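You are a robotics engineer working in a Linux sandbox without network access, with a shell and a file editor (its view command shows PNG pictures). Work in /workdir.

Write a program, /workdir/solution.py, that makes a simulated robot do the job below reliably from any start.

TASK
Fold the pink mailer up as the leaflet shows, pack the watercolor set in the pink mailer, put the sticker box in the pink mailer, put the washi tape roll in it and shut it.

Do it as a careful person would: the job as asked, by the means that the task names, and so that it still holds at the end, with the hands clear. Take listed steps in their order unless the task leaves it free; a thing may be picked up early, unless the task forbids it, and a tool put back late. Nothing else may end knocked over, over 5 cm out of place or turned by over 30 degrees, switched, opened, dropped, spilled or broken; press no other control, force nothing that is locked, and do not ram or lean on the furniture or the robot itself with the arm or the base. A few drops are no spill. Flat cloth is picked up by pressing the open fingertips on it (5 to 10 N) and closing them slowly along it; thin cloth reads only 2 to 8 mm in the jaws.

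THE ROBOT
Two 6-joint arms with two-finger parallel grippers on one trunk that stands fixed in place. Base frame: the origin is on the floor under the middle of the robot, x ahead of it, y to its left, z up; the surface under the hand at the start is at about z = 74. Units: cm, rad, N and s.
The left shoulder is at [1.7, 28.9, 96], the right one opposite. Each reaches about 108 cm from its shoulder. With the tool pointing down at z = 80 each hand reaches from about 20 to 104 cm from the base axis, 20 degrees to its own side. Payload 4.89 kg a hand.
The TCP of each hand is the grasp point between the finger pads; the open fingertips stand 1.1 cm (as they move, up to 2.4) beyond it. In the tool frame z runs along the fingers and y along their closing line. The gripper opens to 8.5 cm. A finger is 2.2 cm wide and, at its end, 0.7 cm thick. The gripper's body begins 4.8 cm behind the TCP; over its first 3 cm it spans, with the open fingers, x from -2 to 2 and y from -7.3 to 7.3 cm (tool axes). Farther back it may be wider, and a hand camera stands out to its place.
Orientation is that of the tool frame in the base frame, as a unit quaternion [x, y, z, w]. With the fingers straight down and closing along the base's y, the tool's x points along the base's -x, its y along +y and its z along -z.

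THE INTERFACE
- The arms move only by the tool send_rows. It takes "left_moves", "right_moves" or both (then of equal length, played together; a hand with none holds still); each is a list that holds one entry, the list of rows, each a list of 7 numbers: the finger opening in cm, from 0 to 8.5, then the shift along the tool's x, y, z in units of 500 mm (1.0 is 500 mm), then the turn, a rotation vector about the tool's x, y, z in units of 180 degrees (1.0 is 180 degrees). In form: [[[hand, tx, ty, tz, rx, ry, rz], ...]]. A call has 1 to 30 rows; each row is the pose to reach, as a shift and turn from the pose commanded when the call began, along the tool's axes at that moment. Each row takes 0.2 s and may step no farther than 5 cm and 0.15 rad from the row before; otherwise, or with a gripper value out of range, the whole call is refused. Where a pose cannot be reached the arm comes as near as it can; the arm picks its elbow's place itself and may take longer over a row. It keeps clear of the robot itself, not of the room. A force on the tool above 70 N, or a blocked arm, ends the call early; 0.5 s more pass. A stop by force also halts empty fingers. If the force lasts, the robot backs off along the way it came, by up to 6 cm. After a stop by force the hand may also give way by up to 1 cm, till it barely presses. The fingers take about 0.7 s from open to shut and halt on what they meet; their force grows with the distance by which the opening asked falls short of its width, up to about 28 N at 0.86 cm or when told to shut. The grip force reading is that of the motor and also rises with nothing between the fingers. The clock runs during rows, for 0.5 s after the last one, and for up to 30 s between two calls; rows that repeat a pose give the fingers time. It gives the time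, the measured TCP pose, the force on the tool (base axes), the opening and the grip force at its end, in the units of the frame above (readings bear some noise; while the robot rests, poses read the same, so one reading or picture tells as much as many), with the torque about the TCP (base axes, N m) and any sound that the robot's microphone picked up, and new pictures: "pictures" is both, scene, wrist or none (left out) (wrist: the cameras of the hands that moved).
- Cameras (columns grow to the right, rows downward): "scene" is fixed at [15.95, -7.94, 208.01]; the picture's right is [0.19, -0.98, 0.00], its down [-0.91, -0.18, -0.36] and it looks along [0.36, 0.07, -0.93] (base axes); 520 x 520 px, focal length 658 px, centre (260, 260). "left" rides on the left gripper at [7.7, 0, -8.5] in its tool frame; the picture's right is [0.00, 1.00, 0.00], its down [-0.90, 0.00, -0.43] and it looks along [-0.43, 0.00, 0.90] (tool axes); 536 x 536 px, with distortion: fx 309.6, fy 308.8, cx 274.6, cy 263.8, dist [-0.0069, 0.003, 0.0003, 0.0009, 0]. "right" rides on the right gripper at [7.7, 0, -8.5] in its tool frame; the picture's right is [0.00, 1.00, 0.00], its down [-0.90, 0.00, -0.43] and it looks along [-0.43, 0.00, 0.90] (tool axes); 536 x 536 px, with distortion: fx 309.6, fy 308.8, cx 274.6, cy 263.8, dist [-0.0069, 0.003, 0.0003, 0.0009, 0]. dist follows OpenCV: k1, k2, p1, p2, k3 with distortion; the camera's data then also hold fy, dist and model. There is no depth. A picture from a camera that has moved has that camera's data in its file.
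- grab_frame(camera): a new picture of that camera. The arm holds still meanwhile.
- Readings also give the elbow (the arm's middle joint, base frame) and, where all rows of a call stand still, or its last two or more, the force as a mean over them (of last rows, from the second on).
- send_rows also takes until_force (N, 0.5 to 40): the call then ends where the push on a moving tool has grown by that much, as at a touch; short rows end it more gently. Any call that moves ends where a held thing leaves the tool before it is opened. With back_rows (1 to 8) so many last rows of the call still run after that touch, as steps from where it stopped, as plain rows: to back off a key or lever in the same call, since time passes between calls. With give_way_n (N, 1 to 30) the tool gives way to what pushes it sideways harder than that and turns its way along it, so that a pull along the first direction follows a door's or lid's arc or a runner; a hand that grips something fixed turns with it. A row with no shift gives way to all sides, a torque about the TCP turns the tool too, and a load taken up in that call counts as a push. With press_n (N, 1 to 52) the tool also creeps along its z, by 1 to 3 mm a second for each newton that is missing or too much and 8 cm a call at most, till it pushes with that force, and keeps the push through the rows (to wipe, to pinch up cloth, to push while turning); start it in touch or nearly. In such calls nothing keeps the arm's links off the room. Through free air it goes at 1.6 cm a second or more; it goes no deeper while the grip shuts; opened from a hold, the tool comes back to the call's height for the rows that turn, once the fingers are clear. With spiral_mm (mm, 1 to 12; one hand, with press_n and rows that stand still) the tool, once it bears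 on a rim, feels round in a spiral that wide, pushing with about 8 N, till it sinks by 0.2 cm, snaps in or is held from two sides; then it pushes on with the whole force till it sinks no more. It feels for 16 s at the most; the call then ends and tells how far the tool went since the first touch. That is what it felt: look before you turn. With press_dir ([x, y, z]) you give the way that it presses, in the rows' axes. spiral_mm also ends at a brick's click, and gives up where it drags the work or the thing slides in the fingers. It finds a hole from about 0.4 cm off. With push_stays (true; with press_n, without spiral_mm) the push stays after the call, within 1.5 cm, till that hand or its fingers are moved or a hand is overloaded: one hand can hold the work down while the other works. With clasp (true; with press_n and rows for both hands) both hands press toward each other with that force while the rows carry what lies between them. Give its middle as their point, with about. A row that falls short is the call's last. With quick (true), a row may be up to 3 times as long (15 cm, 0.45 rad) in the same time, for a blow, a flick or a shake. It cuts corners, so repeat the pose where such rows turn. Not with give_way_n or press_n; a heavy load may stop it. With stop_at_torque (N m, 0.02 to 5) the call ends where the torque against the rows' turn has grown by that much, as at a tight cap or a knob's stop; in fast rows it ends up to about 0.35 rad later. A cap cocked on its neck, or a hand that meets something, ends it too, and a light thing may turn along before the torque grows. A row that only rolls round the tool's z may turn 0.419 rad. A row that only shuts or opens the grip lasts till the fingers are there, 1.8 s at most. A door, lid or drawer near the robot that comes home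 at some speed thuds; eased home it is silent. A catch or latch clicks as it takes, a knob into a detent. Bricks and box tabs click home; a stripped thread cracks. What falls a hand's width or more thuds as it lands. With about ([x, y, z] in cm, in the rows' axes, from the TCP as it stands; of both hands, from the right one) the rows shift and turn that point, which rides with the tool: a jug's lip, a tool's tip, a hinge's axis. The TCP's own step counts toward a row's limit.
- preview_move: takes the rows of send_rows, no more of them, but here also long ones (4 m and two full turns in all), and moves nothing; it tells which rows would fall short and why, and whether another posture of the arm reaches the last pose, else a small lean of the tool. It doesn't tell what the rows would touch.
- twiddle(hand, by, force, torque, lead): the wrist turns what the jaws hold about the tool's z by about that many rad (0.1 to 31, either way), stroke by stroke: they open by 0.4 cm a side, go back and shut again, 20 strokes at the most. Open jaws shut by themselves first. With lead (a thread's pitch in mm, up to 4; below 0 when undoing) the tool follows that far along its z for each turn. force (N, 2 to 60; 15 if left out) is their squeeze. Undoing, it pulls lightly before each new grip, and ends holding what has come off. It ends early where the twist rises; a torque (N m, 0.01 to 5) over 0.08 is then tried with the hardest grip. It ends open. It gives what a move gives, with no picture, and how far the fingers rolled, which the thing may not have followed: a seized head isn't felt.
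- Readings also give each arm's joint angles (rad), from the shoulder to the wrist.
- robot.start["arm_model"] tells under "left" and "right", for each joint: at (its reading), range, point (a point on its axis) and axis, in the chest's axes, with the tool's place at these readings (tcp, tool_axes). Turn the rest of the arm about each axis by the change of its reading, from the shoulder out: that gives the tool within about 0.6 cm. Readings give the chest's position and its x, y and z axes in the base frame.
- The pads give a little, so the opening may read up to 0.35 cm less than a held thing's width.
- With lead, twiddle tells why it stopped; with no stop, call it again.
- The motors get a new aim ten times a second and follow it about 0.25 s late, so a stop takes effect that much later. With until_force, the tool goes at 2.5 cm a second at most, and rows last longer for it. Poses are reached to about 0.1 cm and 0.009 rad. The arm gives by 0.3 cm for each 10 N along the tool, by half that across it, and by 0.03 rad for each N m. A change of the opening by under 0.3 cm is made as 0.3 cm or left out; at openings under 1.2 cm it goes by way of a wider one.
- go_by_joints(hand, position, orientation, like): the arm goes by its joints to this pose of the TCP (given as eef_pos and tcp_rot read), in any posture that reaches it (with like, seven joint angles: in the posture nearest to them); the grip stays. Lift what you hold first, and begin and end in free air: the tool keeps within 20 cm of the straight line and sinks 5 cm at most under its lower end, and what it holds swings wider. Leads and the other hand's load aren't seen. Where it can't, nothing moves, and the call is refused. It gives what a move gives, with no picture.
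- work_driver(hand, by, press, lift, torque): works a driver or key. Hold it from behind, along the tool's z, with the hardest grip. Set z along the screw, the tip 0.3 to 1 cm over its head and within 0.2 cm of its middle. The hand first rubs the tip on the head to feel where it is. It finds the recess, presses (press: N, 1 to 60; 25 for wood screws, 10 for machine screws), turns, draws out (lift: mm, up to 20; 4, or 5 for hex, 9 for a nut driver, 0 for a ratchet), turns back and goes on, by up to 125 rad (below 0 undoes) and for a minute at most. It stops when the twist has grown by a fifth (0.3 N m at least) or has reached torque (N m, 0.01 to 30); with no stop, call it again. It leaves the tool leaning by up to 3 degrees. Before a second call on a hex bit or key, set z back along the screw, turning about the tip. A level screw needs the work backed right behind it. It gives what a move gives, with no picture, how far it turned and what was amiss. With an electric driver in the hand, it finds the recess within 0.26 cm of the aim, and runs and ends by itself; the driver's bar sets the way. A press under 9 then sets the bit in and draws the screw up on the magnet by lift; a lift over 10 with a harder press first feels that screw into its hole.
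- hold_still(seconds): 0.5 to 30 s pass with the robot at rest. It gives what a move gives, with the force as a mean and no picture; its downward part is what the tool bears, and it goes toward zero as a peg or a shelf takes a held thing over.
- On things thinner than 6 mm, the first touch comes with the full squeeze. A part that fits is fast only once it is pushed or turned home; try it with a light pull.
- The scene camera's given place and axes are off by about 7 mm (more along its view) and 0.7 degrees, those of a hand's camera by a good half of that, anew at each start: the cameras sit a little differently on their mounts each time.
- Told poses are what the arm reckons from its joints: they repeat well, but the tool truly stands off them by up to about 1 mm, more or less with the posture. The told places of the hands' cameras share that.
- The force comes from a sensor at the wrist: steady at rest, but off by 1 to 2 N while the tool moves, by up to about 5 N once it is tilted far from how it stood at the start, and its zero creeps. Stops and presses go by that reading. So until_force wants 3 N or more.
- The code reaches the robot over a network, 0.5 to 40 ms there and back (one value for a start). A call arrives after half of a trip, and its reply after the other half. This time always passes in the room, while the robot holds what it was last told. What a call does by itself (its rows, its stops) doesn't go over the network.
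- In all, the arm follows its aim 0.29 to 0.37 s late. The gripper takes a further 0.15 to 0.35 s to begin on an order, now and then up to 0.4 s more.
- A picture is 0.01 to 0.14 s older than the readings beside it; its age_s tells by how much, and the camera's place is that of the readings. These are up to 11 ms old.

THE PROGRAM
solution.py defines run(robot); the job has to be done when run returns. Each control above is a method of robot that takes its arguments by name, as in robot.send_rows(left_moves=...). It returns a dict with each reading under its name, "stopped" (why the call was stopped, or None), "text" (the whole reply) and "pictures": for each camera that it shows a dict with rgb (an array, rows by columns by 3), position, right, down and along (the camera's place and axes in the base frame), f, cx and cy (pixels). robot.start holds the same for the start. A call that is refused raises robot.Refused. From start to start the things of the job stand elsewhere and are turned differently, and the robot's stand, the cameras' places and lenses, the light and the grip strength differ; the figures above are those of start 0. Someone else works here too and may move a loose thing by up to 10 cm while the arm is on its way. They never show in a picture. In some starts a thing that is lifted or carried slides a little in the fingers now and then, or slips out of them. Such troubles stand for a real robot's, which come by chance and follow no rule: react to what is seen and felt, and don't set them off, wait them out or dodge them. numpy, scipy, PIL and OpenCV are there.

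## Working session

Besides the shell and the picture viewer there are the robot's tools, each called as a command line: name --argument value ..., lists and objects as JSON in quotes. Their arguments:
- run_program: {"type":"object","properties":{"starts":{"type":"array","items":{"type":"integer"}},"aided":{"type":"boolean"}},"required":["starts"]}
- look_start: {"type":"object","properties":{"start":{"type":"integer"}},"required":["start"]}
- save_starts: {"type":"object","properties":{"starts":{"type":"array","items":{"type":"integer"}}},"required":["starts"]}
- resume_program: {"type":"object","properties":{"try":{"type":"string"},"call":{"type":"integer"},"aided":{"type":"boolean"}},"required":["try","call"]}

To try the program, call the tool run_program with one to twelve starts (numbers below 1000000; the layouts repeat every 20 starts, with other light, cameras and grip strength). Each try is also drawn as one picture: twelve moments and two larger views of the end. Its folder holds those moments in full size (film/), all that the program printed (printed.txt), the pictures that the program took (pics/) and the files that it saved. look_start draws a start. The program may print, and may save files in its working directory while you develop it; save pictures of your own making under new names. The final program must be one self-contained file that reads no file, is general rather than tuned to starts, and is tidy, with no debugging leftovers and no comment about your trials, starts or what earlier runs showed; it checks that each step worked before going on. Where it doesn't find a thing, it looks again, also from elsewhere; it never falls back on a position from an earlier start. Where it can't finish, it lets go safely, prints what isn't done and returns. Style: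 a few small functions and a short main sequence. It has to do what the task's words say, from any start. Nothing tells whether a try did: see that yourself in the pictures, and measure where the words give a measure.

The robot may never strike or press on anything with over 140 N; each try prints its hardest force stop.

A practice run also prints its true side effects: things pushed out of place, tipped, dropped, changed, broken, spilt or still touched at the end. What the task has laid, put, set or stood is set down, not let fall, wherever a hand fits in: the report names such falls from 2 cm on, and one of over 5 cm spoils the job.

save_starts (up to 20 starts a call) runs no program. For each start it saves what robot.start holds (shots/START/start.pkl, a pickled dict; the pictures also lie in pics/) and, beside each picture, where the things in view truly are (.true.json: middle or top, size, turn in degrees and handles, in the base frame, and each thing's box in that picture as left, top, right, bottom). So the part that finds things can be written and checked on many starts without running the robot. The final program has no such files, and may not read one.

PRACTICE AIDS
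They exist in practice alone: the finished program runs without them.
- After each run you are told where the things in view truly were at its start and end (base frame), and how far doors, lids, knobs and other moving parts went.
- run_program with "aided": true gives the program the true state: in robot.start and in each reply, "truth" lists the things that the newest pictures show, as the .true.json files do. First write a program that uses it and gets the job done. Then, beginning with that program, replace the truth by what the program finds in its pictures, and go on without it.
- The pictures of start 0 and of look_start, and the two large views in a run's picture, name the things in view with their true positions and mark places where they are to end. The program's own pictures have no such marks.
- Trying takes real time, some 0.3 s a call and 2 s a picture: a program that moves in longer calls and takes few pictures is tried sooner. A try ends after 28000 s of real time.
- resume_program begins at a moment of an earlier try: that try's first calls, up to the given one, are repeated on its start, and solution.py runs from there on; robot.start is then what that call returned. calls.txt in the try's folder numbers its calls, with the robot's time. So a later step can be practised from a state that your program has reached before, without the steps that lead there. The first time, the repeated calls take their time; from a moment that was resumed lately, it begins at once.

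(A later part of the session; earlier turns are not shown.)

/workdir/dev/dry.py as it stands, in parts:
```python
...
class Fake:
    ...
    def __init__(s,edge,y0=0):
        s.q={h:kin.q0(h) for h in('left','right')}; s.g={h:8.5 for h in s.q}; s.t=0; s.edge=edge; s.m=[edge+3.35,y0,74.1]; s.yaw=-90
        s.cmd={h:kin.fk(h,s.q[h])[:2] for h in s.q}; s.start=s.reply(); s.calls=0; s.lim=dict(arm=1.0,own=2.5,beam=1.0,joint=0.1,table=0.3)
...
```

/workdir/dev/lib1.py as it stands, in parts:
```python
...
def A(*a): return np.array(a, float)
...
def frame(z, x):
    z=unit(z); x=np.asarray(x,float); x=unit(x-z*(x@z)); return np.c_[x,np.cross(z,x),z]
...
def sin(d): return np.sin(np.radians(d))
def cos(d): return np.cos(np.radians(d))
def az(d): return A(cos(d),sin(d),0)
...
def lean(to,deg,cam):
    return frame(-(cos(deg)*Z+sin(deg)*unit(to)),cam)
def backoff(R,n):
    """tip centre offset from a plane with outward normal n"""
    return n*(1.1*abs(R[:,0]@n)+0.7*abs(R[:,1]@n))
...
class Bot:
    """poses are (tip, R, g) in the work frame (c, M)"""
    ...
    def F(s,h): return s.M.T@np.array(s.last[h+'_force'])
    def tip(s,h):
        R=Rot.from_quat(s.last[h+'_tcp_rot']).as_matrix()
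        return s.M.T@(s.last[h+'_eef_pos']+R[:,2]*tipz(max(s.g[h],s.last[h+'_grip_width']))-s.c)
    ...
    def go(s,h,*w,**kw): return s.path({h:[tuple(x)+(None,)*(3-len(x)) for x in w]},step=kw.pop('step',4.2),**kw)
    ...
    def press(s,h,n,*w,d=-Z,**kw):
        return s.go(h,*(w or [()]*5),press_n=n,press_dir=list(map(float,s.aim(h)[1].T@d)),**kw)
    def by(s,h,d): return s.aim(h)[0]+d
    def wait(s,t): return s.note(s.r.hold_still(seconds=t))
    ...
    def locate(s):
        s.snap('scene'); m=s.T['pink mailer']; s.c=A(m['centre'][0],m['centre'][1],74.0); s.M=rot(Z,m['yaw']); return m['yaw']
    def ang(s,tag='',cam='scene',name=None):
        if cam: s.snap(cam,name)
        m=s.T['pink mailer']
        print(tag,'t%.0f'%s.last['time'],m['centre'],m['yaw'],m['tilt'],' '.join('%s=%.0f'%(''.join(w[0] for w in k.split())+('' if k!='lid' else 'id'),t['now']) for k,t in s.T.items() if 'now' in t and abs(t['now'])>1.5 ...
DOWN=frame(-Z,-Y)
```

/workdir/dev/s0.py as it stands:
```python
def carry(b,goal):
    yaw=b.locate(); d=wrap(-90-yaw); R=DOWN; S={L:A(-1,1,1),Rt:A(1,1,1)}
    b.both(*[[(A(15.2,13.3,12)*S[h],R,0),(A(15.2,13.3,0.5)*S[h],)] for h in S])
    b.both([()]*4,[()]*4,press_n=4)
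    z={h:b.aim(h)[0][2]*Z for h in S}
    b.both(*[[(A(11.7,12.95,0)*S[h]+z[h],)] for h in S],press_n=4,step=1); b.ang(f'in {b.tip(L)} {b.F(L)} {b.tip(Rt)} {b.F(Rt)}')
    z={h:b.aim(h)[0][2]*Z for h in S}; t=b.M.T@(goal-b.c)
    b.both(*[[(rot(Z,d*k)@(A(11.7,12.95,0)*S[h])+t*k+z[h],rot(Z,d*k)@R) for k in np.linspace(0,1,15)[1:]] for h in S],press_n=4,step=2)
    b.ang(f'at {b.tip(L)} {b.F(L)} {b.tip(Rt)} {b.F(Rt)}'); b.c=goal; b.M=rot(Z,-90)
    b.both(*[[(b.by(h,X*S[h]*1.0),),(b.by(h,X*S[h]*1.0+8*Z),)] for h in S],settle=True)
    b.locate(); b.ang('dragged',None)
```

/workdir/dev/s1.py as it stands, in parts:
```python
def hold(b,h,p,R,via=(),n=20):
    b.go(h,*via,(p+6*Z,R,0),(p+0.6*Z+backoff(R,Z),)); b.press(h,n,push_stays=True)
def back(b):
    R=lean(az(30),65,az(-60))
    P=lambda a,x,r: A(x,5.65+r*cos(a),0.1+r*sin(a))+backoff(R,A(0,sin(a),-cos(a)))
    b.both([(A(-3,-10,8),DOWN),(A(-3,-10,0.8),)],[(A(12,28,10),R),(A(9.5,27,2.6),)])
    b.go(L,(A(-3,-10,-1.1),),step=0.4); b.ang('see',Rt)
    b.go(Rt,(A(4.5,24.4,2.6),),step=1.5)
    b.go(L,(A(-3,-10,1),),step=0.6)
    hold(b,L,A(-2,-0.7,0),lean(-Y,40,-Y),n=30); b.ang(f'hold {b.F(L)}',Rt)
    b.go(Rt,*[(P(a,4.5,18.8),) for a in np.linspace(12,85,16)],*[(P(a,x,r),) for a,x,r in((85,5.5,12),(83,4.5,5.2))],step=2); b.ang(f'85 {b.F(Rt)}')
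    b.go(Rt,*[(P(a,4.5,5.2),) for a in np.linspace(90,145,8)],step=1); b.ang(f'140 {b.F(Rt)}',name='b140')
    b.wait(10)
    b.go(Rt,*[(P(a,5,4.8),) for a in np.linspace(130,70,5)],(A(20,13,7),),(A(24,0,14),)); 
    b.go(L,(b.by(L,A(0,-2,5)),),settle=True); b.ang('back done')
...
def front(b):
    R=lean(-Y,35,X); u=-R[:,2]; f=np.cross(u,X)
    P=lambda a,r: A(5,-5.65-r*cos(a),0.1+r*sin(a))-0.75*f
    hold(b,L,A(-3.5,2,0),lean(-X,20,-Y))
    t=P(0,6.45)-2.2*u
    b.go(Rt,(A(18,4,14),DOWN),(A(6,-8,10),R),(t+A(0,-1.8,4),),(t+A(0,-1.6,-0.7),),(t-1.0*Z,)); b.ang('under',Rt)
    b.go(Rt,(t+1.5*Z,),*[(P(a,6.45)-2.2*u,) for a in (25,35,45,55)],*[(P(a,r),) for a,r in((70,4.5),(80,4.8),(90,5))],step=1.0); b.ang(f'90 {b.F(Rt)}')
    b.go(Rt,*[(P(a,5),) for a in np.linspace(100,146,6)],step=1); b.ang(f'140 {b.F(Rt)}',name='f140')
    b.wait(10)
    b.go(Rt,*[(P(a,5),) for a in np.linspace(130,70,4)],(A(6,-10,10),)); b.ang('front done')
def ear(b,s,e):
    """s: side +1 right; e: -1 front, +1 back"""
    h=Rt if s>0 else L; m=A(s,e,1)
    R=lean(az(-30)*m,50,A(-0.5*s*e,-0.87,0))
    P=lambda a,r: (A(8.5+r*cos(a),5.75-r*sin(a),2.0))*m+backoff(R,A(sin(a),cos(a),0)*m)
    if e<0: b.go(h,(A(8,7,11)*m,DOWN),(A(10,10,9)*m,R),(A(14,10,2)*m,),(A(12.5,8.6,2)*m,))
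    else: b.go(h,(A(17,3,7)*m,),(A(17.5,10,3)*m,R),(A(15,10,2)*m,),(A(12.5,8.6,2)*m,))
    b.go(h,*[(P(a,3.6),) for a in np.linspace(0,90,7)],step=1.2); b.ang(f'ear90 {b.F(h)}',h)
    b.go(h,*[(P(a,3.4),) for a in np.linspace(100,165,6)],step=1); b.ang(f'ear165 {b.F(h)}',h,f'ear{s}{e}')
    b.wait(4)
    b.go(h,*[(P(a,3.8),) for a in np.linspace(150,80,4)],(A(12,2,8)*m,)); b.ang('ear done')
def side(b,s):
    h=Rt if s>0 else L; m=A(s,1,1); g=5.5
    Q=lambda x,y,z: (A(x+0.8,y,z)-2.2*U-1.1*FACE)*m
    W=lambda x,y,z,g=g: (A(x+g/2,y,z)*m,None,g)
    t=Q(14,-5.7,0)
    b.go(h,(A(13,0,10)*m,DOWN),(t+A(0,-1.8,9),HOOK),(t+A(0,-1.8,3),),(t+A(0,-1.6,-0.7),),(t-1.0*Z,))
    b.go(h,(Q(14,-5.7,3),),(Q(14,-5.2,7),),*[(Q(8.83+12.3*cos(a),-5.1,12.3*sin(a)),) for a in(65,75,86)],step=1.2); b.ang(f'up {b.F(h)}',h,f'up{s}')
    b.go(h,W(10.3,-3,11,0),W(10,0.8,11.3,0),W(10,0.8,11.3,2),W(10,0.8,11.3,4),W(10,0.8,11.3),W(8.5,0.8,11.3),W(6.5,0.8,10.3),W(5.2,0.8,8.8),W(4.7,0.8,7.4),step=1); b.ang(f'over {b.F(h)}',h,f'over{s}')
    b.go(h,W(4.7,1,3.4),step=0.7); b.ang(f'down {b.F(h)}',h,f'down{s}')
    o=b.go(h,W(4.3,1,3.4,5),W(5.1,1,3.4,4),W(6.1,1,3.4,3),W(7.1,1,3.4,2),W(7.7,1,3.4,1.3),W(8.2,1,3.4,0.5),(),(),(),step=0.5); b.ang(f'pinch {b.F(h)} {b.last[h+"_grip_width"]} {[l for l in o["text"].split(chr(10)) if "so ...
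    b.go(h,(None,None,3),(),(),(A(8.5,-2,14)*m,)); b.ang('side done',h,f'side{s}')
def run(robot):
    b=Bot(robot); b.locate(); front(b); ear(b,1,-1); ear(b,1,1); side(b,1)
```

resume_program --try "023_start4" --call 26 --aided true

```text
start 4: the program ran to its end; ended at 123 s after 39 calls; force stops 0; side effects: fm box is still touched; picture: runs/026_start4/film.png
truly, at the start (base frame, cm): pink mailer middle [57.0, -1.8, 74.1], turned -63.0 degrees; watercolor set middle [68.1, 25.9, 74.8], turned -90.0 degrees; pink mailer inside top [57.3, -1.6, 74.3], turned -63.0 degrees; sticker box middle [48.5, -35.1, 74.8], turned 113.0 degrees; washi tape roll middle [47.4, -25.3, 74.8], turned 26.0 degrees; yellow painting t-shirt middle [64.7, -58.0, 76.2], its own corners (two of the hem, then the upper outer ends) [[59.6, -60.3, 74.3], [65.1, -57.4, 74.2], [67.9, -64.2, 74.1], [60.3, -46.5, 74.1]], the middle of its top edge [69.2, -54.5, 74.2], 22% lying open; pink mailer left back ear middle [59.8, 12.0, 74.1], turned to 0.0 degrees (shut 90.0, open 0.0); pink mailer left wall top middle [49.9, 12.2, 74.1], turned to 0.0 degrees (shut 90.0, open 0.0); pink mailer left outer wall middle [51.5, 9.0, 74.1], turned to -0.0 degrees (shut 90.0, open 0.0); pink mailer left inner wall middle [48.3, 15.4, 74.1], turned to 0.0 degrees (shut 90.0, open 0.0); pink mailer left lid wing middle [68.1, 15.2, 74.1], turned to 0.0 degrees (shut 90.0, open 0.0); pink mailer back wall middle [64.9, 2.3, 74.1], turned to -0.0 degrees (shut 90.0, open 0.0); pink mailer lid middle [72.7, 6.2, 74.1], turned to -0.0 degrees (shut 90.0, open 0.0); pink mailer left front ear middle [44.2, 4.1, 74.1], turned to -0.0 degrees (shut 90.0, open 0.0); pink mailer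 right inner wall middle [65.7, -18.9, 74.1], turned to 0.0 degrees (shut 90.0, open 0.0); pink mailer tuck flap middle [80.2, 10.0, 74.1], turned to -0.0 degrees (shut 90.0, open 0.0)
truly, at the end (base frame, cm): pink mailer middle [42.9, 0.0, 74.1], turned -87.0 degrees; watercolor set middle [68.1, 25.9, 74.8], turned -90.0 degrees; pink mailer inside top [43.3, 0.0, 74.3], turned -87.0 degrees; sticker box middle [48.5, -35.1, 74.8], turned 113.0 degrees; washi tape roll middle [46.8, -25.8, 74.8], turned 37.0 degrees; pink mailer back wall middle [49.7, 0.4, 77.2], turned to 70.5 degrees (shut 90.0, open 0.0); pink mailer left back ear middle [49.0, 11.3, 77.1], turned to -0.9 degrees (shut 90.0, open 0.0); pink mailer left outer wall middle [42.2, 12.0, 74.2], turned to 0.0 degrees (shut 90.0, open 0.0); pink mailer front wall middle [36.3, -0.4, 77.2], turned to 71.9 degrees (shut 90.0, open 0.0); pink mailer left front ear middle [35.7, 10.5, 77.1], turned to -0.7 degrees (shut 90.0, open 0.0); pink mailer left wall top middle [42.0, 15.6, 74.2], turned to 0.0 degrees (shut 90.0, open 0.0); pink mailer right front ear middle [39.2, -8.6, 77.9], turned to 93.0 degrees (shut 90.0, open 0.0); pink mailer lid middle [53.2, 0.6, 85.2], turned to -6.6 degrees (shut 90.0, open 0.0); pink mailer left lid wing middle [52.6, 10.6, 85.2], turned to 0.0 degrees (shut 90.0, open 0.0); pink mailer right back ear middle [47.8, -8.5, 77.9], turned to 84.7 degrees (shut 90.0, open 0.0); pink mailer left inner wall middle [41.8, 19.1, 74.2], turned to 0.0 degrees (shut 90.0, open 0.0)
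truly, parts that move: pink mailer left back ear turns from 90 (shut) to 0 (open) degrees: 0 at the start, -1 to 0 on the way, -0.9 at the end; pink mailer left wall top turns from 90 (shut) to 0 (open) degrees: 0 at the start, 0 to 0 on the way, 0 at the end; pink mailer left outer wall turns from 90 (shut) to 0 (open) degrees: -0 at the start, -0 to -0 on the way, 0 at the end; pink mailer left inner wall turns from 90 (shut) to 0 (open) degrees: 0 at the start, 0 to 0 on the way, 0 at the end; pink mailer left lid wing turns from 90 (shut) to 0 (open) degrees: 0 at the start, 0 to 0 on the way, 0 at the end; pink mailer back wall turns from 90 (shut) to 0 (open) degrees: -0 at the start, -0 to 81.2 on the way, 70.5 at the end; pink mailer lid turns from 90 (shut) to 0 (open) degrees: -0 at the start, -6.6 to -0 on the way, -6.6 at the end; pink mailer left front ear turns from 90 (shut) to 0 (open) degrees: -0 at the start, -12.5 to -0 on the way, -0.7 at the end
under t55 [42.4, 0.1, 74.1] -90.0 0 bw=77 lid=-6
90 [ 1.1 -3.9 -2.2] t59 [42.6, 0.0, 74.1] -89.0 0 fw=87 bw=75 lid=-6
140 [ 1.  -6.6  9.2] t61 [42.6, 0.0, 74.1] -89.0 0 fw=140 bw=75 lfe=-9 lid=-6 rfe=-9
front done t73 [42.7, 0.0, 74.1] -89.0 0 fw=84 bw=75 lid=-6
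ear90 [ 0.2 -0.8  0.3] t81 [42.7, 0.0, 74.1] -89.0 0 fw=92 bw=75 lid=-6 rfe=90
ear165 [-0.3  0.5 -0.2] t83 [42.7, 0.0, 74.1] -89.0 0 fw=72 bw=75 lid=-6 rfe=161
ear done t89 [42.7, 0.0, 74.1] -89.0 0 fw=72 bw=75 lid=-6 rfe=93
ear90 [1.7 0.4 0.2] t94 [42.7, 0.0, 74.1] -89.0 0 fw=72 bw=81 lid=-6 rfe=93 rbe=90
ear165 [ 1.1 -0.9  1. ] t96 [42.7, 0.0, 74.1] -89.0 0 fw=72 bw=71 lid=-6 rfe=93 rbe=148
ear done t103 [42.7, 0.0, 74.1] -89.0 0 fw=72 bw=70 lid=-7 rfe=93 rbe=85
up [ 0.9 -0.6  0.5] t111 [42.9, -0.1, 74.1] -87.0 0 fw=72 bw=70 lid=-6 rfe=93 row=12 rbe=85
over [ 0.1 -0.7  0.5] t115 [42.9, -0.1, 74.1] -87.0 0 fw=72 bw=70 lid=-6 rfe=93 row=12 rbe=85
down [-0.2 -0.1 -0.1] t117 [42.9, -0.1, 74.1] -87.0 0 fw=72 bw=70 lid=-6 rfe=93 row=12 rbe=85
pinch [0.1 0.9 0.9] 0.41 [] t120 [42.9, 0.0, 74.1] -87.0 0 fw=72 bw=70 lid=-6 rfe=93 row=12 rbe=85
side done t123 [42.9, 0.0, 74.1] -87.0 0 fw=72 bw=70 lid=-7 rfe=93 row=12 rbe=85
```

```bash
cd /workdir/dev; python3 - <<'EOF'
s=open('s1.py').read()
s=s[:s.index('def side(')]+'''def side(b,s):
    h=Rt if s>0 else L; m=A(s,1,1); g=5.5
    K=lambda d: lean(X*s,d,-Y); R=K(45); u=A(sin(45),0,cos(45)); f=A(-cos(45),0,sin(45))
    E=lambda a,y,r=13.4: A(8.83+r*cos(a),y,r*sin(a))
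    Q=lambda a,y: (E(a,y)-2.4*u-0.9*f)*m
    W=lambda x,z,g=g: (A(x+g/2,0,z)*m,DOWN,g)
    t=Q(0,-5.0); o=X*s
    b.go(h,(A(15,1,10)*m,K(20)),(t+2.4*o+8*Z,R),(t+2.4*o-0.8*Z,),(t-0.8*Z,)); b.ang(f'under {b.F(h)}',h,f'under{s}')
    b.go(h,(Q(15,-5),),(Q(20,-3),),(Q(30,-1),),(Q(45,0),),*[((E(a,0,11.2)-0.7*f)*m,) for a in(55,65,75,88)],step=1.2); b.ang(f'up {b.F(h)}',h,f'up{s}')
    b.go(h,W(9.6,11.2,0),W(9.8,11.2,2),W(9.8,11.2,4),W(9.8,11.2),W(8.5,11.1),W(6.5,10.1),W(5.2,8.6),W(4.7,7.1),step=1); b.ang(f'over {b.F(h)}',h,f'over{s}')
    b.go(h,W(4.7,3.2),step=0.7); b.ang(f'down {b.F(h)}',h,f'down{s}')
    o=b.go(h,W(4.3,3.2,5),W(5.1,3.2,4),W(6.1,3.2,3),W(7.1,3.2,2),W(7.7,3.2,1.3),W(8.2,3.2,0.5),(),(),(),step=0.5); b.ang(f'pinch {b.F(h)} {b.last[h+"_grip_width"]} {[l for l in o["text"].split(chr(10)) if not l.startswith(("left_","right_","time","chest"))][:3]}',h,f'pinch{s}')
    b.go(h,(None,None,3),(),(),(A(8.5,-2,14)*m,)); b.ang('side done',h,f'side{s}')
def run(robot):
    b=Bot(robot); b.locate()
    b.press(L,8); b.press(L,8,(b.by(L,-0.9*Y),),step=0.3); b.go(L,(b.by(L,Z),),settle=True); b.press(L,25,push_stays=True); b.locate()
    b.go(Rt,(A(12,-2,10),DOWN),(A(5,-10,10),),(A(5,-10,3),))
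    for y in(-7.3,-6.9,-6.5):
        b.go(Rt,(A(5,y,3),),step=0.7); b.ang(f'push {b.F(Rt)}',Rt); b.go(Rt,(A(5,-10,3),),step=1); b.ang('  rel',Rt)
    b.go(Rt,(A(5,-10,10),),(A(12,-2,10),))
    side(b,1)
'''
open('s1.py','w').write(s)
EOF
python3 dry.py 37.3 'b.both([(A(-12,13,8),DOWN,0)],[(A(12,13,8),DOWN,0)]);back(b);front(b);ear(b,1,-1);ear(b,1,1);side(b,1)' lib1.py s1.py; ./mk lib1.py s1.py; grep -n ' 10[23]\.' ../runs/026_start4/calls.txt
```

```text
edge 37.3
side:133 n=14 {'table right': (-0.35, 13, '')}
side:134 n=22 {'table right': (-0.23, 0, '')}
side:137 n=10 {'arm': (0.72, 1, array([-2.,  1., 11.]))}
time 106 calls 31
53:53 102.8 s send_rows
54:54 102.9 s grab_frame
```

resume_program --try "026_start4" --call 54 --aided true

```text
start 4: the program ran to its end; ended at 140 s after 29 calls; force stops 0; side effects: fm box is still touched; fm box right side is still touched; fm box right inner is still touched; picture: runs/027_start4/film.png
truly, at the start (base frame, cm): pink mailer middle [57.0, -1.8, 74.1], turned -63.0 degrees; watercolor set middle [68.1, 25.9, 74.8], turned -90.0 degrees; pink mailer inside top [57.3, -1.6, 74.3], turned -63.0 degrees; sticker box middle [48.5, -35.1, 74.8], turned 113.0 degrees; washi tape roll middle [47.4, -25.3, 74.8], turned 26.0 degrees; yellow painting t-shirt middle [64.7, -58.0, 76.2], its own corners (two of the hem, then the upper outer ends) [[59.6, -60.3, 74.3], [65.1, -57.4, 74.2], [67.9, -64.2, 74.1], [60.3, -46.5, 74.1]], the middle of its top edge [69.2, -54.5, 74.2], 22% lying open; pink mailer left back ear middle [59.8, 12.0, 74.1], turned to 0.0 degrees (shut 90.0, open 0.0); pink mailer left wall top middle [49.9, 12.2, 74.1], turned to 0.0 degrees (shut 90.0, open 0.0);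 pink mailer left outer wall middle [51.5, 9.0, 74.1], turned to -0.0 degrees (shut 90.0, open 0.0); pink mailer left inner wall middle [48.3, 15.4, 74.1], turned to 0.0 degrees (shut 90.0, open 0.0); pink mailer left lid wing middle [68.1, 15.2, 74.1], turned to 0.0 degrees (shut 90.0, open 0.0); pink mailer back wall middle [64.9, 2.3, 74.1], turned to -0.0 degrees (shut 90.0, open 0.0); pink mailer lid middle [72.7, 6.2, 74.1], turned to -0.0 degrees (shut 90.0, open 0.0); pink mailer left front ear middle [44.2, 4.1, 74.1], turned to -0.0 degrees (shut 90.0, open 0.0); pink mailer right inner wall middle [65.7, -18.9, 74.1], turned to 0.0 degrees (shut 90.0, open 0.0); pink mailer tuck flap middle [80.2, 10.0, 74.1], turned to -0.0 degrees (shut 90.0, open 0.0)
truly, at the end (base frame, cm): pink mailer middle [42.1, -0.1, 74.1], turned -87.0 degrees; watercolor set middle [68.1, 25.9, 74.8], turned -90.0 degrees; pink mailer inside top [42.5, 0.0, 74.3], turned -87.0 degrees; sticker box middle [48.5, -35.1, 74.8], turned 113.0 degrees; washi tape roll middle [46.8, -25.8, 74.8], turned 37.0 degrees; pink mailer right wall top middle [42.6, -8.7, 80.9], turned to 33.0 degrees (shut 90.0, open 0.0); pink mailer right inner wall middle [42.5, -6.7, 78.6], turned to 112.6 degrees (shut 90.0, open 0.0); pink mailer right outer wall middle [42.6, -8.9, 77.4], turned to 89.6 degrees (shut 90.0, open 0.0); pink mailer right front ear middle [39.1, -8.6, 77.5], turned to 92.9 degrees (shut 90.0, open 0.0); pink mailer right back ear middle [47.0, -8.3, 77.9], turned to 89.3 degrees (shut 90.0, open 0.0); pink mailer back wall middle [48.9, 0.3, 77.2], turned to 70.1 degrees (shut 90.0, open 0.0); pink mailer left back ear middle [48.3, 11.3, 77.1], turned to -0.9 degrees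 (shut 90.0, open 0.0); pink mailer left outer wall middle [41.5, 12.0, 74.2], turned to 0.0 degrees (shut 90.0, open 0.0); pink mailer front wall middle [36.1, -0.4, 77.3], turned to 83.6 degrees (shut 90.0, open 0.0); pink mailer left front ear middle [35.5, 10.6, 77.2], turned to -0.7 degrees (shut 90.0, open 0.0); pink mailer left wall top middle [41.3, 15.6, 74.2], turned to 0.0 degrees (shut 90.0, open 0.0)
truly, parts that move: pink mailer left back ear turns from 90 (shut) to 0 (open) degrees: 0 at the start, -1 to 0 on the way, -0.9 at the end; pink mailer left wall top turns from 90 (shut) to 0 (open) degrees: 0 at the start, 0 to 0 on the way, 0 at the end; pink mailer left outer wall turns from 90 (shut) to 0 (open) degrees: -0 at the start, -0 to -0 on the way, 0 at the end; pink mailer left inner wall turns from 90 (shut) to 0 (open) degrees: 0 at the start, 0 to 0 on the way, 0 at the end; pink mailer left lid wing turns from 90 (shut) to 0 (open) degrees: 0 at the start, 0 to 0 on the way, 0 at the end; pink mailer back wall turns from 90 (shut) to 0 (open) degrees: -0 at the start, -0 to 81.2 on the way, 70.1 at the end; pink mailer lid turns from 90 (shut) to 0 (open) degrees: -0 at the start, -6.6 to -0 on the way, -6.6 at the end; pink mailer left front ear turns from 90 (shut) to 0 (open) degrees: -0 at the start, -12.5 to -0 on the way, -0.7 at the end
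push [-0.8 -0.8  0.4] t114 [41.8, 0.0, 74.1] -89.0 0 bw=70 rbe=85 rfe=93 fw=86 lid=-7
  rel t115 [41.8, 0.0, 74.1] -89.0 0 bw=70 rbe=85 rfe=93 fw=84 lid=-7
push [-0.6 -1.4  0.8] t116 [41.8, 0.0, 74.1] -89.0 0 bw=70 rbe=85 rfe=93 fw=89 lid=-7
  rel t118 [41.8, 0.0, 74.1] -89.0 0 bw=70 rbe=85 rfe=93 fw=84 lid=-7
push [-0.4 -4.2  0.6] t120 [41.9, 0.0, 74.1] -88.0 0 bw=70 rbe=85 rfe=93 fw=92 lid=-7
  rel t121 [41.9, 0.0, 74.1] -88.0 0 bw=70 rbe=85 rfe=93 fw=84 lid=-7
under [ 0.6 -0.   0.6] t126 [41.9, 0.0, 74.1] -88.0 0 bw=70 rbe=85 rfe=93 fw=84 lid=-7
up [0.9 0.2 0.5] t131 [42.1, 0.0, 74.1] -87.0 0 bw=70 rbe=87 rfe=93 row=84 rwt=6 fw=84 riw=6 lid=-7
over [ 0.5 -1.3  3.1] t135 [42.1, 0.0, 74.1] -87.0 0 bw=70 rbe=104 rfe=106 row=92 rwt=62 fw=84 riw=26 lid=-7
down [-7.1 -0.5  7.8] t138 [42.1, 0.0, 74.1] -87.0 0 bw=70 rbe=89 rfe=93 row=89 rwt=38 fw=84 riw=99 lid=-7
SHORT right 1.4 ["right joints allow a turn about the tool's z of: [2.443, -3.491]"]
```

```bash
cd /workdir/dev
sed -i 's/A(39.5+3.35,0,74)/A(39.5+2.65,0,74)/' s0.py
python3 - <<'EOF'
s=open('s1.py').read()
s=s.replace("A(-3,-10,-1.1)","A(-3,-10,-1.2)").replace("np.linspace(90,145,8)","np.linspace(90,157,8)").replace("np.linspace(100,146,6)","np.linspace(100,151,6)")
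s=s.replace("hold(b,L,A(-3.5,2,0),lean(-X,20,-Y))","hold(b,L,A(-4,2.3,0),lean(-X,22,-Y),n=30)").replace("A(-2,-0.7,0)","A(-2,-0.4,0)")
s=s.replace("5.75-r*sin(a),2.0)","5.75-r*sin(a),1.3)").replace("(P(a,3.4),) for a in np.linspace(100,165,6)","(P(a,3.7),) for a in np.linspace(100,163,6)")
s=s[:s.index('def run(')]+'''def lift(b,h,to):
    b.go(h,(b.by(h,2*Z),),(b.by(h,11*Z),),(to,DOWN),settle=True)
def restore(b,s):
    h=Rt if s>0 else L; m=A(s,1,1); R=lean(az(30)*m,65,az(-60)*m)
    b.go(h,(A(17,3,8)*m,),(A(17,11,4)*m,R),(A(5,10,3.5)*m,))
    b.go(h,(A(5,5.65,3.5)*m+backoff(R,Y),),(),step=0.8); b.ang(f'rb {b.F(h)}')
    b.go(h,(A(5,10,3.5)*m,),(A(17,11,4)*m,),(A(17,3,9)*m,lean(X*s,20,-Y)),(A(11,-9.5,9)*m,DOWN),(A(5,-9.5,3)*m,))
    b.go(h,(A(5,-6.7,3)*m,),(),step=0.8); b.ang(f'rf {b.F(h)}')
    b.go(h,(A(5,-9.5,3)*m,),(A(9,-9.5,10)*m,)); b.ang('restored')
def run(robot):
    b=Bot(robot); carry(b,A(39.5+2.65,0,74)); back(b); b.locate(); front(b); b.locate(); ear(b,1,-1); ear(b,1,1)
    lift(b,L,A(-22,0,14)); b.locate()
    hold(b,Rt,A(4,1,0),lean(X,22,-Y),via=[(A(8,0,14),DOWN)],n=30); ear(b,-1,-1); ear(b,-1,1); restore(b,-1); b.locate(); side(b,-1)
'''
open('s1.py','w').write(s)
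EOF
sed -i 's/s.m=\[edge+3.35/s.m=[edge+2.65/' dry.py
python3 dry.py 38 'run(robot)' lib1.py s0.py s1.py; ./mk lib1.py s0.py s1.py
```

```text
edge 38
run:162>restore:154 n=13 {'joint left': (0.1, 1, array([-0.2,  0.4,  2.8,  3.5,  0.7,  0.4])), 'own left': (2.5, 1, '')}
time 158 calls 51
```

```bash
cd /workdir/dev; sed -i 's/hold(b,Rt,A(4,1,0),lean(X,22,-Y),via=\[(A(8,0,14),DOWN)\],n=30)/hold(b,Rt,A(2.5,-0.4,0),lean(X,22,X),via=[(A(8,-1,14),DOWN)],n=30)/; s/(A(17,3,9)\*m,lean(X\*s,20,-Y))/(A(17,6,9)*m,lean(X*s,20,-Y))/' s1.py; python3 dry.py 38,55 'run(robot)' lib1.py s0.py s1.py; ./mk lib1.py s0.py s1.py
```

```text
edge 38
run:162>restore:154 n=13 {'joint left': (0.1, 1, array([-0.2,  0.4,  2.8,  3.5,  0.7,  0.4])), 'own left': (2.5, 1, '')}
time 160 calls 51
edge 55
run:160>back:105 n=11 {'JUMP right': (9, array([ 0. , -1. ,  2.2,  1.2, -0. ,  0. ])), 'UNREACH right': (10,), 'joint right': (-2.01, 8, array([-0. ,  2.4, -2. , -0.4,  0.7, -1. ]))}
run:160>back:107 n=4 {'JUMP right': (1, array([ 0. , -0.3,  0.7,  0.4, -0. ,  0. ])), 'UNREACH right': (2,), 'joint right': (-0.74, 0, array([-0. ,  1.9, -0.7,  0.4,  0.7, -0.9]))}
run:160>back:110 n=24 {'joint right': (-1.35, 23, array([ 0. ,  2.2, -1.3,  0.1,  0.6, -0.9]))}
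run:160>back:111 n=9 {'joint right': (-1.58, 8, array([ 0. ,  2.3, -1.5, -0. ,  0.6, -0.9]))}
run:160>back:113 n=13 {'joint right': (-1.6, 12, array([-0.3,  2.1, -1.6, -0.4,  0.9, -1.2]))}
run:160>front:121 n=27 {'joint right': (-2.35, 23, array([ 0.7,  2.7, -2.3,  0.9,  1.9, -1. ]))}
run:160>front:122 n=15 {'joint right': (-2.31, 3, array([ 0.7,  2.8, -2.3,  1. ,  1.9, -1. ]))}
run:160>front:123 n=6 {'joint right': (-2.22, 0, array([ 0.6,  2.6, -2.2,  0.9,  1.9, -1.1]))}
run:160>front:125 n=6 {'joint right': (-2.32, 5, array([ 0.6,  2.5, -2.3,  0.7,  1.9, -1. ]))}
run:160>ear:131 n=23 {'joint right': (-2.28, 0, array([ 0.6,  2.4, -2.2,  0.6,  1.9, -0.9]))}
run:160>ear:133 n=8 {'joint right': (-2.0, 0, array([-0. ,  2.4, -2. , -0.1,  0.9, -0.8]))}
run:160>ear:134 n=7 {'joint right': (-1.84, 6, array([ 0.1,  2.4, -1.8,  0.1,  0.8, -0.6]))}
run:160>ear:136 n=6 {'joint right': (-1.82, 3, array([ 0. ,  2.4, -1.8,  0.1,  0.8, -0.7]))}
run:160>ear:132 n=12 {'joint right': (-2.11, 9, array([-0.1,  2.7, -2.1,  1. ,  0.8,  0.6]))}
run:160>ear:133 n=8 {'joint right': (-2.25, 6, array([ 0. ,  2.8, -2.2,  1.2,  0.9,  0.7]))}
run:160>ear:134 n=7 {'joint right': (-2.24, 0, array([ 0.1,  2.8, -2.2,  1.2,  0.9,  0.8]))}
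run:160>ear:136 n=6 {'joint right': (-2.31, 5, array([-0. ,  2.7, -2.3,  0.9,  0.8,  0.7]))}
run:162>hold:101 n=22 {'joint right': (-2.27, 0, array([ 0. ,  2.6, -2.2,  0.8,  0.9,  0.6]))}
run:162>hold:101 n=5 {'joint right': (-1.93, 4, array([ 0.3,  2.4, -1.9,  0.6,  1.2, -1.3]))}
time 160 calls 51
```

run_program --starts '[4]' --aided true

```text
start 4: the program ran to its end; ended at 179 s after 95 calls; force stops 0; side effects: fm box is still touched; picture: runs/028_start4/film.png
truly, at the start (base frame, cm): pink mailer middle [57.0, -1.8, 74.1], turned -63.0 degrees; watercolor set middle [68.1, 25.9, 74.8], turned -90.0 degrees; pink mailer inside top [57.3, -1.6, 74.3], turned -63.0 degrees; sticker box middle [48.5, -35.1, 74.8], turned 113.0 degrees; washi tape roll middle [47.4, -25.3, 74.8], turned 26.0 degrees; yellow painting t-shirt middle [64.7, -58.0, 76.2], its own corners (two of the hem, then the upper outer ends) [[59.6, -60.3, 74.3], [65.1, -57.4, 74.2], [67.9, -64.2, 74.1], [60.3, -46.5, 74.1]], the middle of its top edge [69.2, -54.5, 74.2], 22% lying open; pink mailer left back ear middle [59.8, 12.0, 74.1], turned to 0.0 degrees (shut 90.0, open 0.0); pink mailer left wall top middle [49.9, 12.2, 74.1], turned to 0.0 degrees (shut 90.0, open 0.0); pink mailer left outer wall middle [51.5, 9.0, 74.1], turned to -0.0 degrees (shut 90.0, open 0.0); pink mailer left inner wall middle [48.3, 15.4, 74.1], turned to 0.0 degrees (shut 90.0, open 0.0); pink mailer left lid wing middle [68.1, 15.2, 74.1], turned to 0.0 degrees (shut 90.0, open 0.0); pink mailer back wall middle [64.9, 2.3, 74.1], turned to -0.0 degrees (shut 90.0, open 0.0); pink mailer lid middle [72.7, 6.2, 74.1], turned to -0.0 degrees (shut 90.0, open 0.0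); pink mailer left front ear middle [44.2, 4.1, 74.1], turned to -0.0 degrees (shut 90.0, open 0.0); pink mailer right inner wall middle [65.7, -18.9, 74.1], turned to 0.0 degrees (shut 90.0, open 0.0); pink mailer tuck flap middle [80.2, 10.0, 74.1], turned to -0.0 degrees (shut 90.0, open 0.0)
truly, at the end (base frame, cm): pink mailer middle [41.8, 0.2, 74.1], turned -89.0 degrees; watercolor set middle [68.1, 25.9, 74.8], turned -90.0 degrees; pink mailer inside top [42.2, 0.2, 74.3], turned -89.0 degrees; sticker box middle [48.5, -35.1, 74.8], turned 113.0 degrees; washi tape roll middle [46.7, -25.8, 74.8], turned 37.0 degrees; pink mailer right front ear middle [38.6, -8.2, 77.4], turned to 92.6 degrees (shut 90.0, open 0.0); pink mailer right back ear middle [45.5, -8.2, 77.6], turned to 90.4 degrees (shut 90.0, open 0.0); pink mailer front wall middle [36.0, 0.2, 77.4], turned to 86.9 degrees (shut 90.0, open 0.0); pink mailer back wall middle [47.9, 0.3, 77.4], turned to 82.5 degrees (shut 90.0, open 0.0); pink mailer right outer wall middle [42.0, -11.9, 74.2], turned to 0.0 degrees (shut 90.0, open 0.0); pink mailer left wall top middle [41.7, 8.7, 80.8], turned to 69.3 degrees (shut 90.0, open 0.0); pink mailer left inner wall middle [41.7, 8.4, 77.7], turned to 109.5 degrees (shut 90.0, open 0.0); pink mailer left lid wing middle [50.2, 10.5, 85.7], turned to -0.1 degrees (shut 90.0, open 0.0); pink mailer left outer wall middle [41.7, 9.1, 77.4], turned to 89.9 degrees (shut 90.0, open 0.0); pink mailer left front ear middle [38.4, 8.7, 77.4], turned to 89.5 degrees (shut 90.0, open 0.0); pink mailer left back ear middle [45.3, 8.8, 77.6], turned to 89.5 degrees (shut 90.0, open 0.0)
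truly, parts that move: pink mailer left back ear turns from 90 (shut) to 0 (open) degrees: 0 at the start, -20.1 to 159.1 on the way, 89.5 at the end; pink mailer left wall top turns from 90 (shut) to 0 (open) degrees: 0 at the start, 0 to 82.1 on the way, 69.3 at the end; pink mailer left outer wall turns from 90 (shut) to 0 (open) degrees: -0 at the start, -0 to 90.4 on the way, 89.9 at the end; pink mailer left inner wall turns from 90 (shut) to 0 (open) degrees: 0 at the start, 0 to 110.1 on the way, 109.5 at the end; pink mailer left lid wing turns from 90 (shut) to 0 (open) degrees: 0 at the start, -0.1 to 0 on the way, -0.1 at the end; pink mailer back wall turns from 90 (shut) to 0 (open) degrees: -0 at the start, -1 to 143.7 on the way, 82.5 at the end; pink mailer lid turns from 90 (shut) to 0 (open) degrees: -0 at the start, -31.7 to 7 on the way, -14.2 at the end; pink mailer left front ear turns from 90 (shut) to 0 (open) degrees: -0 at the start, -27.9 to 160.3 on the way, 89.5 at the end
 -89.0 0 lbe=-8 bw=81 lid=-14
90 [ 0.  -3.9 -2. ] t59 [41.7, 0.1, 74.1] -89.0 0 lbe=-8 bw=81 lid=-14 fw=88
140 [  3.2 -10.4  15.4] t61 [41.7, 0.1, 74.1] -89.0 0 lbe=-8 bw=81 lid=-14 lfe=-17 fw=144 rfe=-17
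front done t74 [41.7, 0.1, 74.1] -89.0 0 lbe=-8 bw=81 lid=-14 lfe=-13 fw=87 rfe=-13
ear90 [ 0.1 -0.8 -0.4] t81 [41.7, 0.1, 74.1] -89.0 0 lbe=-8 bw=81 lid=-14 lfe=-13 fw=91 rfe=90
ear165 [ 0.5 -0.1 -0.3] t83 [41.7, 0.1, 74.1] -89.0 0 lbe=-8 bw=81 lid=-14 lfe=-13 fw=81 rfe=160
ear done t90 [41.7, 0.1, 74.1] -89.0 0 lbe=-8 bw=81 lid=-14 lfe=-13 fw=80 rfe=93
ear90 [ 1.9  0.6 -0.1] t95 [41.7, 0.1, 74.1] -89.0 0 lbe=-8 bw=82 lid=-14 lfe=-13 rbe=89 fw=80 rfe=93
ear165 [ 1.3 -1.5  0.3] t97 [41.7, 0.1, 74.1] -89.0 0 lbe=-8 bw=73 lid=-14 lfe=-13 rbe=157 fw=80 rfe=93
ear done t104 [41.7, 0.1, 74.1] -89.0 0 lbe=-8 bw=73 lid=-14 lfe=-13 rbe=90 fw=80 rfe=93
ear90 [-3.3  1.2  1.7] t120 [41.7, 0.2, 74.1] -89.0 0 lbe=-8 bw=73 lid=-14 lfe=90 rbe=90 fw=90 rfe=93
ear165 [-2.9  2.8  1.5] t122 [41.7, 0.2, 74.1] -89.0 0 lbe=-8 bw=73 lid=-14 lfe=160 rbe=90 fw=81 rfe=93
ear done t129 [41.7, 0.2, 74.1] -89.0 0 lbe=-8 bw=73 lid=-14 lfe=93 rbe=90 fw=81 rfe=93
ear90 [-1.2  0.5  0.1] t135 [41.7, 0.2, 74.1] -89.0 0 lbe=90 bw=90 lid=-14 lfe=93 rbe=90 fw=81 rfe=93
ear165 [-2.4 -0.7  0.3] t137 [41.7, 0.2, 74.1] -89.0 0 lbe=159 bw=75 lid=-14 lfe=93 rbe=90 fw=81 rfe=93
ear done t143 [41.7, 0.2, 74.1] -89.0 0 lbe=92 bw=74 lid=-14 lfe=93 rbe=90 fw=81 rfe=93
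rb [-2.4  3.8  1. ] t150 [41.7, 0.2, 74.1] -89.0 0 lbe=92 bw=90 lid=-14 lfe=93 rbe=90 fw=81 rfe=93
rf [-0.1 -1.3 -0.4] t156 [41.7, 0.2, 74.1] -89.0 0 lbe=92 bw=82 lid=-14 lfe=93 rbe=90 fw=92 rfe=93
restored t158 [41.7, 0.2, 74.1] -89.0 0 lbe=92 bw=82 lid=-14 lfe=93 rbe=90 fw=88 rfe=93
under [-2.   0.1  0.8] t161 [41.8, 0.2, 74.1] -89.0 0 lbe=92 bw=82 lid=-14 lfe=93 rbe=90 fw=88 rfe=93
up [-2.3  0.9  1.2] t166 [41.8, 0.2, 74.1] -89.0 0 lbe=92 lwt=6 low=84 liw=6 bw=82 lid=-14 lfe=93 rbe=90 fw=88 rfe=93
over [-1.4  0.5  3.3] t171 [41.8, 0.2, 74.1] -89.0 0 lbe=92 lwt=72 low=90 liw=14 bw=82 lid=-14 lfe=93 rbe=90 fw=88 rfe=93
down [0.7 0.5 1.4] t173 [41.8, 0.2, 74.1] -89.0 0 lbe=92 lwt=82 low=90 liw=53 bw=83 lid=-14 lfe=93 rbe=90 fw=88 rfe=93
pinch [-4.2 -0.3  2.7] 0.92 ["left joints allow a turn about the tool's z of: [3.491, -2.443]"] t176 [41.8, 0.2, 74.1] -89.0 0 lbe=90 lwt=70 low=90 liw=110 bw=82 lid=-14 lfe=90 rbe=90 fw=87 rfe=93
side done t179 [41.8, 0.2, 74.1] -89.0 0 lbe=90 lwt=69 low=90 liw=110 bw=82 lid=-14 lfe=90 rbe=90 fw=87 rfe=93
```

```bash
cd /workdir/dev
cat > s2.py <<'EOF'
def heard(o): return [l for l in o["text"].split(chr(10)) if not l.startswith(("left","right","time","chest"))][:3]
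def seat(b,s):
    h=Rt if s>0 else L; m=A(s,1,1)
    b.go(h,(A(8.5,0,9)*m,DOWN,0),(),(),(A(8.3,0,7.3)*m,))
    o=b.press(h,12,*[()]*8); b.ang(f'seat {b.tip(h)} {b.F(h)} {heard(o)}',h)
    b.go(h,(A(8.5,0,10)*m,),(A(10,-2,15)*m,),settle=True); b.ang('seated')
PHI=70; E_=A(0,cos(PHI),sin(PHI)); N_=A(0,-sin(PHI),cos(PHI))
def LP(x,s,t): return A(x,6.45,6.55)+s*E_+t*N_
def flap(b):
    R=frame(-E_,X); g=5.5
    W=lambda t,s,g=g:(LP(2.5,s,t-g/2),R,g)
    b.go(Rt,(A(20,4,24),DOWN,0),(A(18,15,26),R),W(-3.5,19,0),W(-3,15.3,0),W(-3,15.3,2),W(-3,15.3,4),W(-3,15.3))
    b.go(Rt,W(0.6,15.3),W(2.2,14.5),step=1); b.ang(f'f45 {b.F(Rt)}',Rt,'f45')
    b.go(Rt,W(3.5,13),W(4,11.4),step=1); b.ang(f'f90 {b.F(Rt)}',Rt,'f90')
    b.go(Rt,W(4,7.6),step=0.8); b.ang(f'f130 {b.F(Rt)}',Rt,'f130')
    b.go(Rt,*[W(g_-0.3,7.6,g_) for g_ in(4.5,3.5,2.5,1.5,0.5)],(),(),step=0.5); b.ang(f'f170 {b.F(Rt)} {b.last["right_grip_width"]}',Rt,'f170')
    b.wait(12)
    b.go(Rt,*[W(g_-0.8,7.6,g_) for g_ in(2,4,5.5)],W(4.7,13),W(4.7,17),step=1.5); b.ang('flap done')
def wing(b,s):
    h=Rt if s>0 else L; m=A(s,1,1); g=5.3
    R=frame(-(sin(55)*X*s+cos(55)*E_),-E_)
    W=lambda x,t,g=g:(LP((x+0.63)*s,5.7,t-g/2),R,g)
    b.go(h,(LP(17*s,14,0),),W(17,-3),W(11.6,-3))
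    b.go(h,W(11.6,0.4),W(10.9,1.9),step=1); b.ang(f'w45 {b.F(h)}',h,f'w45{s}')
    b.go(h,W(9.6,3.2),W(8,3.8),step=1); b.ang(f'w90 {b.F(h)}',h,f'w90{s}')
    b.go(h,W(4.3,3.8),step=0.8); b.ang(f'w130 {b.F(h)}',h,f'w130{s}')
    b.go(h,*[W(4.3,g_-0.3,g_) for g_ in(4.3,3.3,2.3,1.5)],(),(),step=0.5); b.ang(f'w160 {b.F(h)}',h,f'w160{s}')
    b.wait(3)
    b.go(h,*[W(4.3,g_-0.8,g_) for g_ in(3,5.3)],W(10,4.5),W(15,4.5),step=1.5); b.ang('wing done')
def run(robot):
    b=Bot(robot); b.locate(); seat(b,-1)
    lift(b,Rt,A(20,0,15))
    hold(b,L,A(-2.5,-0.4,0),lean(-X,22,-X),via=[(A(-7,-1,14),lean(-X,22,-X))],n=30); side(b,1); seat(b,1)
EOF
python3 dry.py 38 'b.both([(A(-8.5,-2,14),DOWN,3)],[(A(2.5,0,0.7),lean(X,22,X),0)]);run(robot);flap(b);wing(b,1)' lib1.py s1.py s2.py;  ./mk lib1.py s1.py s2.py; tail -2 ../runs/028_start4/calls.txt
```

```text
edge 38
run:182>seat:155 n=10 {'beam left': (-0.59, 9, '')}
94 178.8 s send_rows
95 178.8 s grab_frame
```

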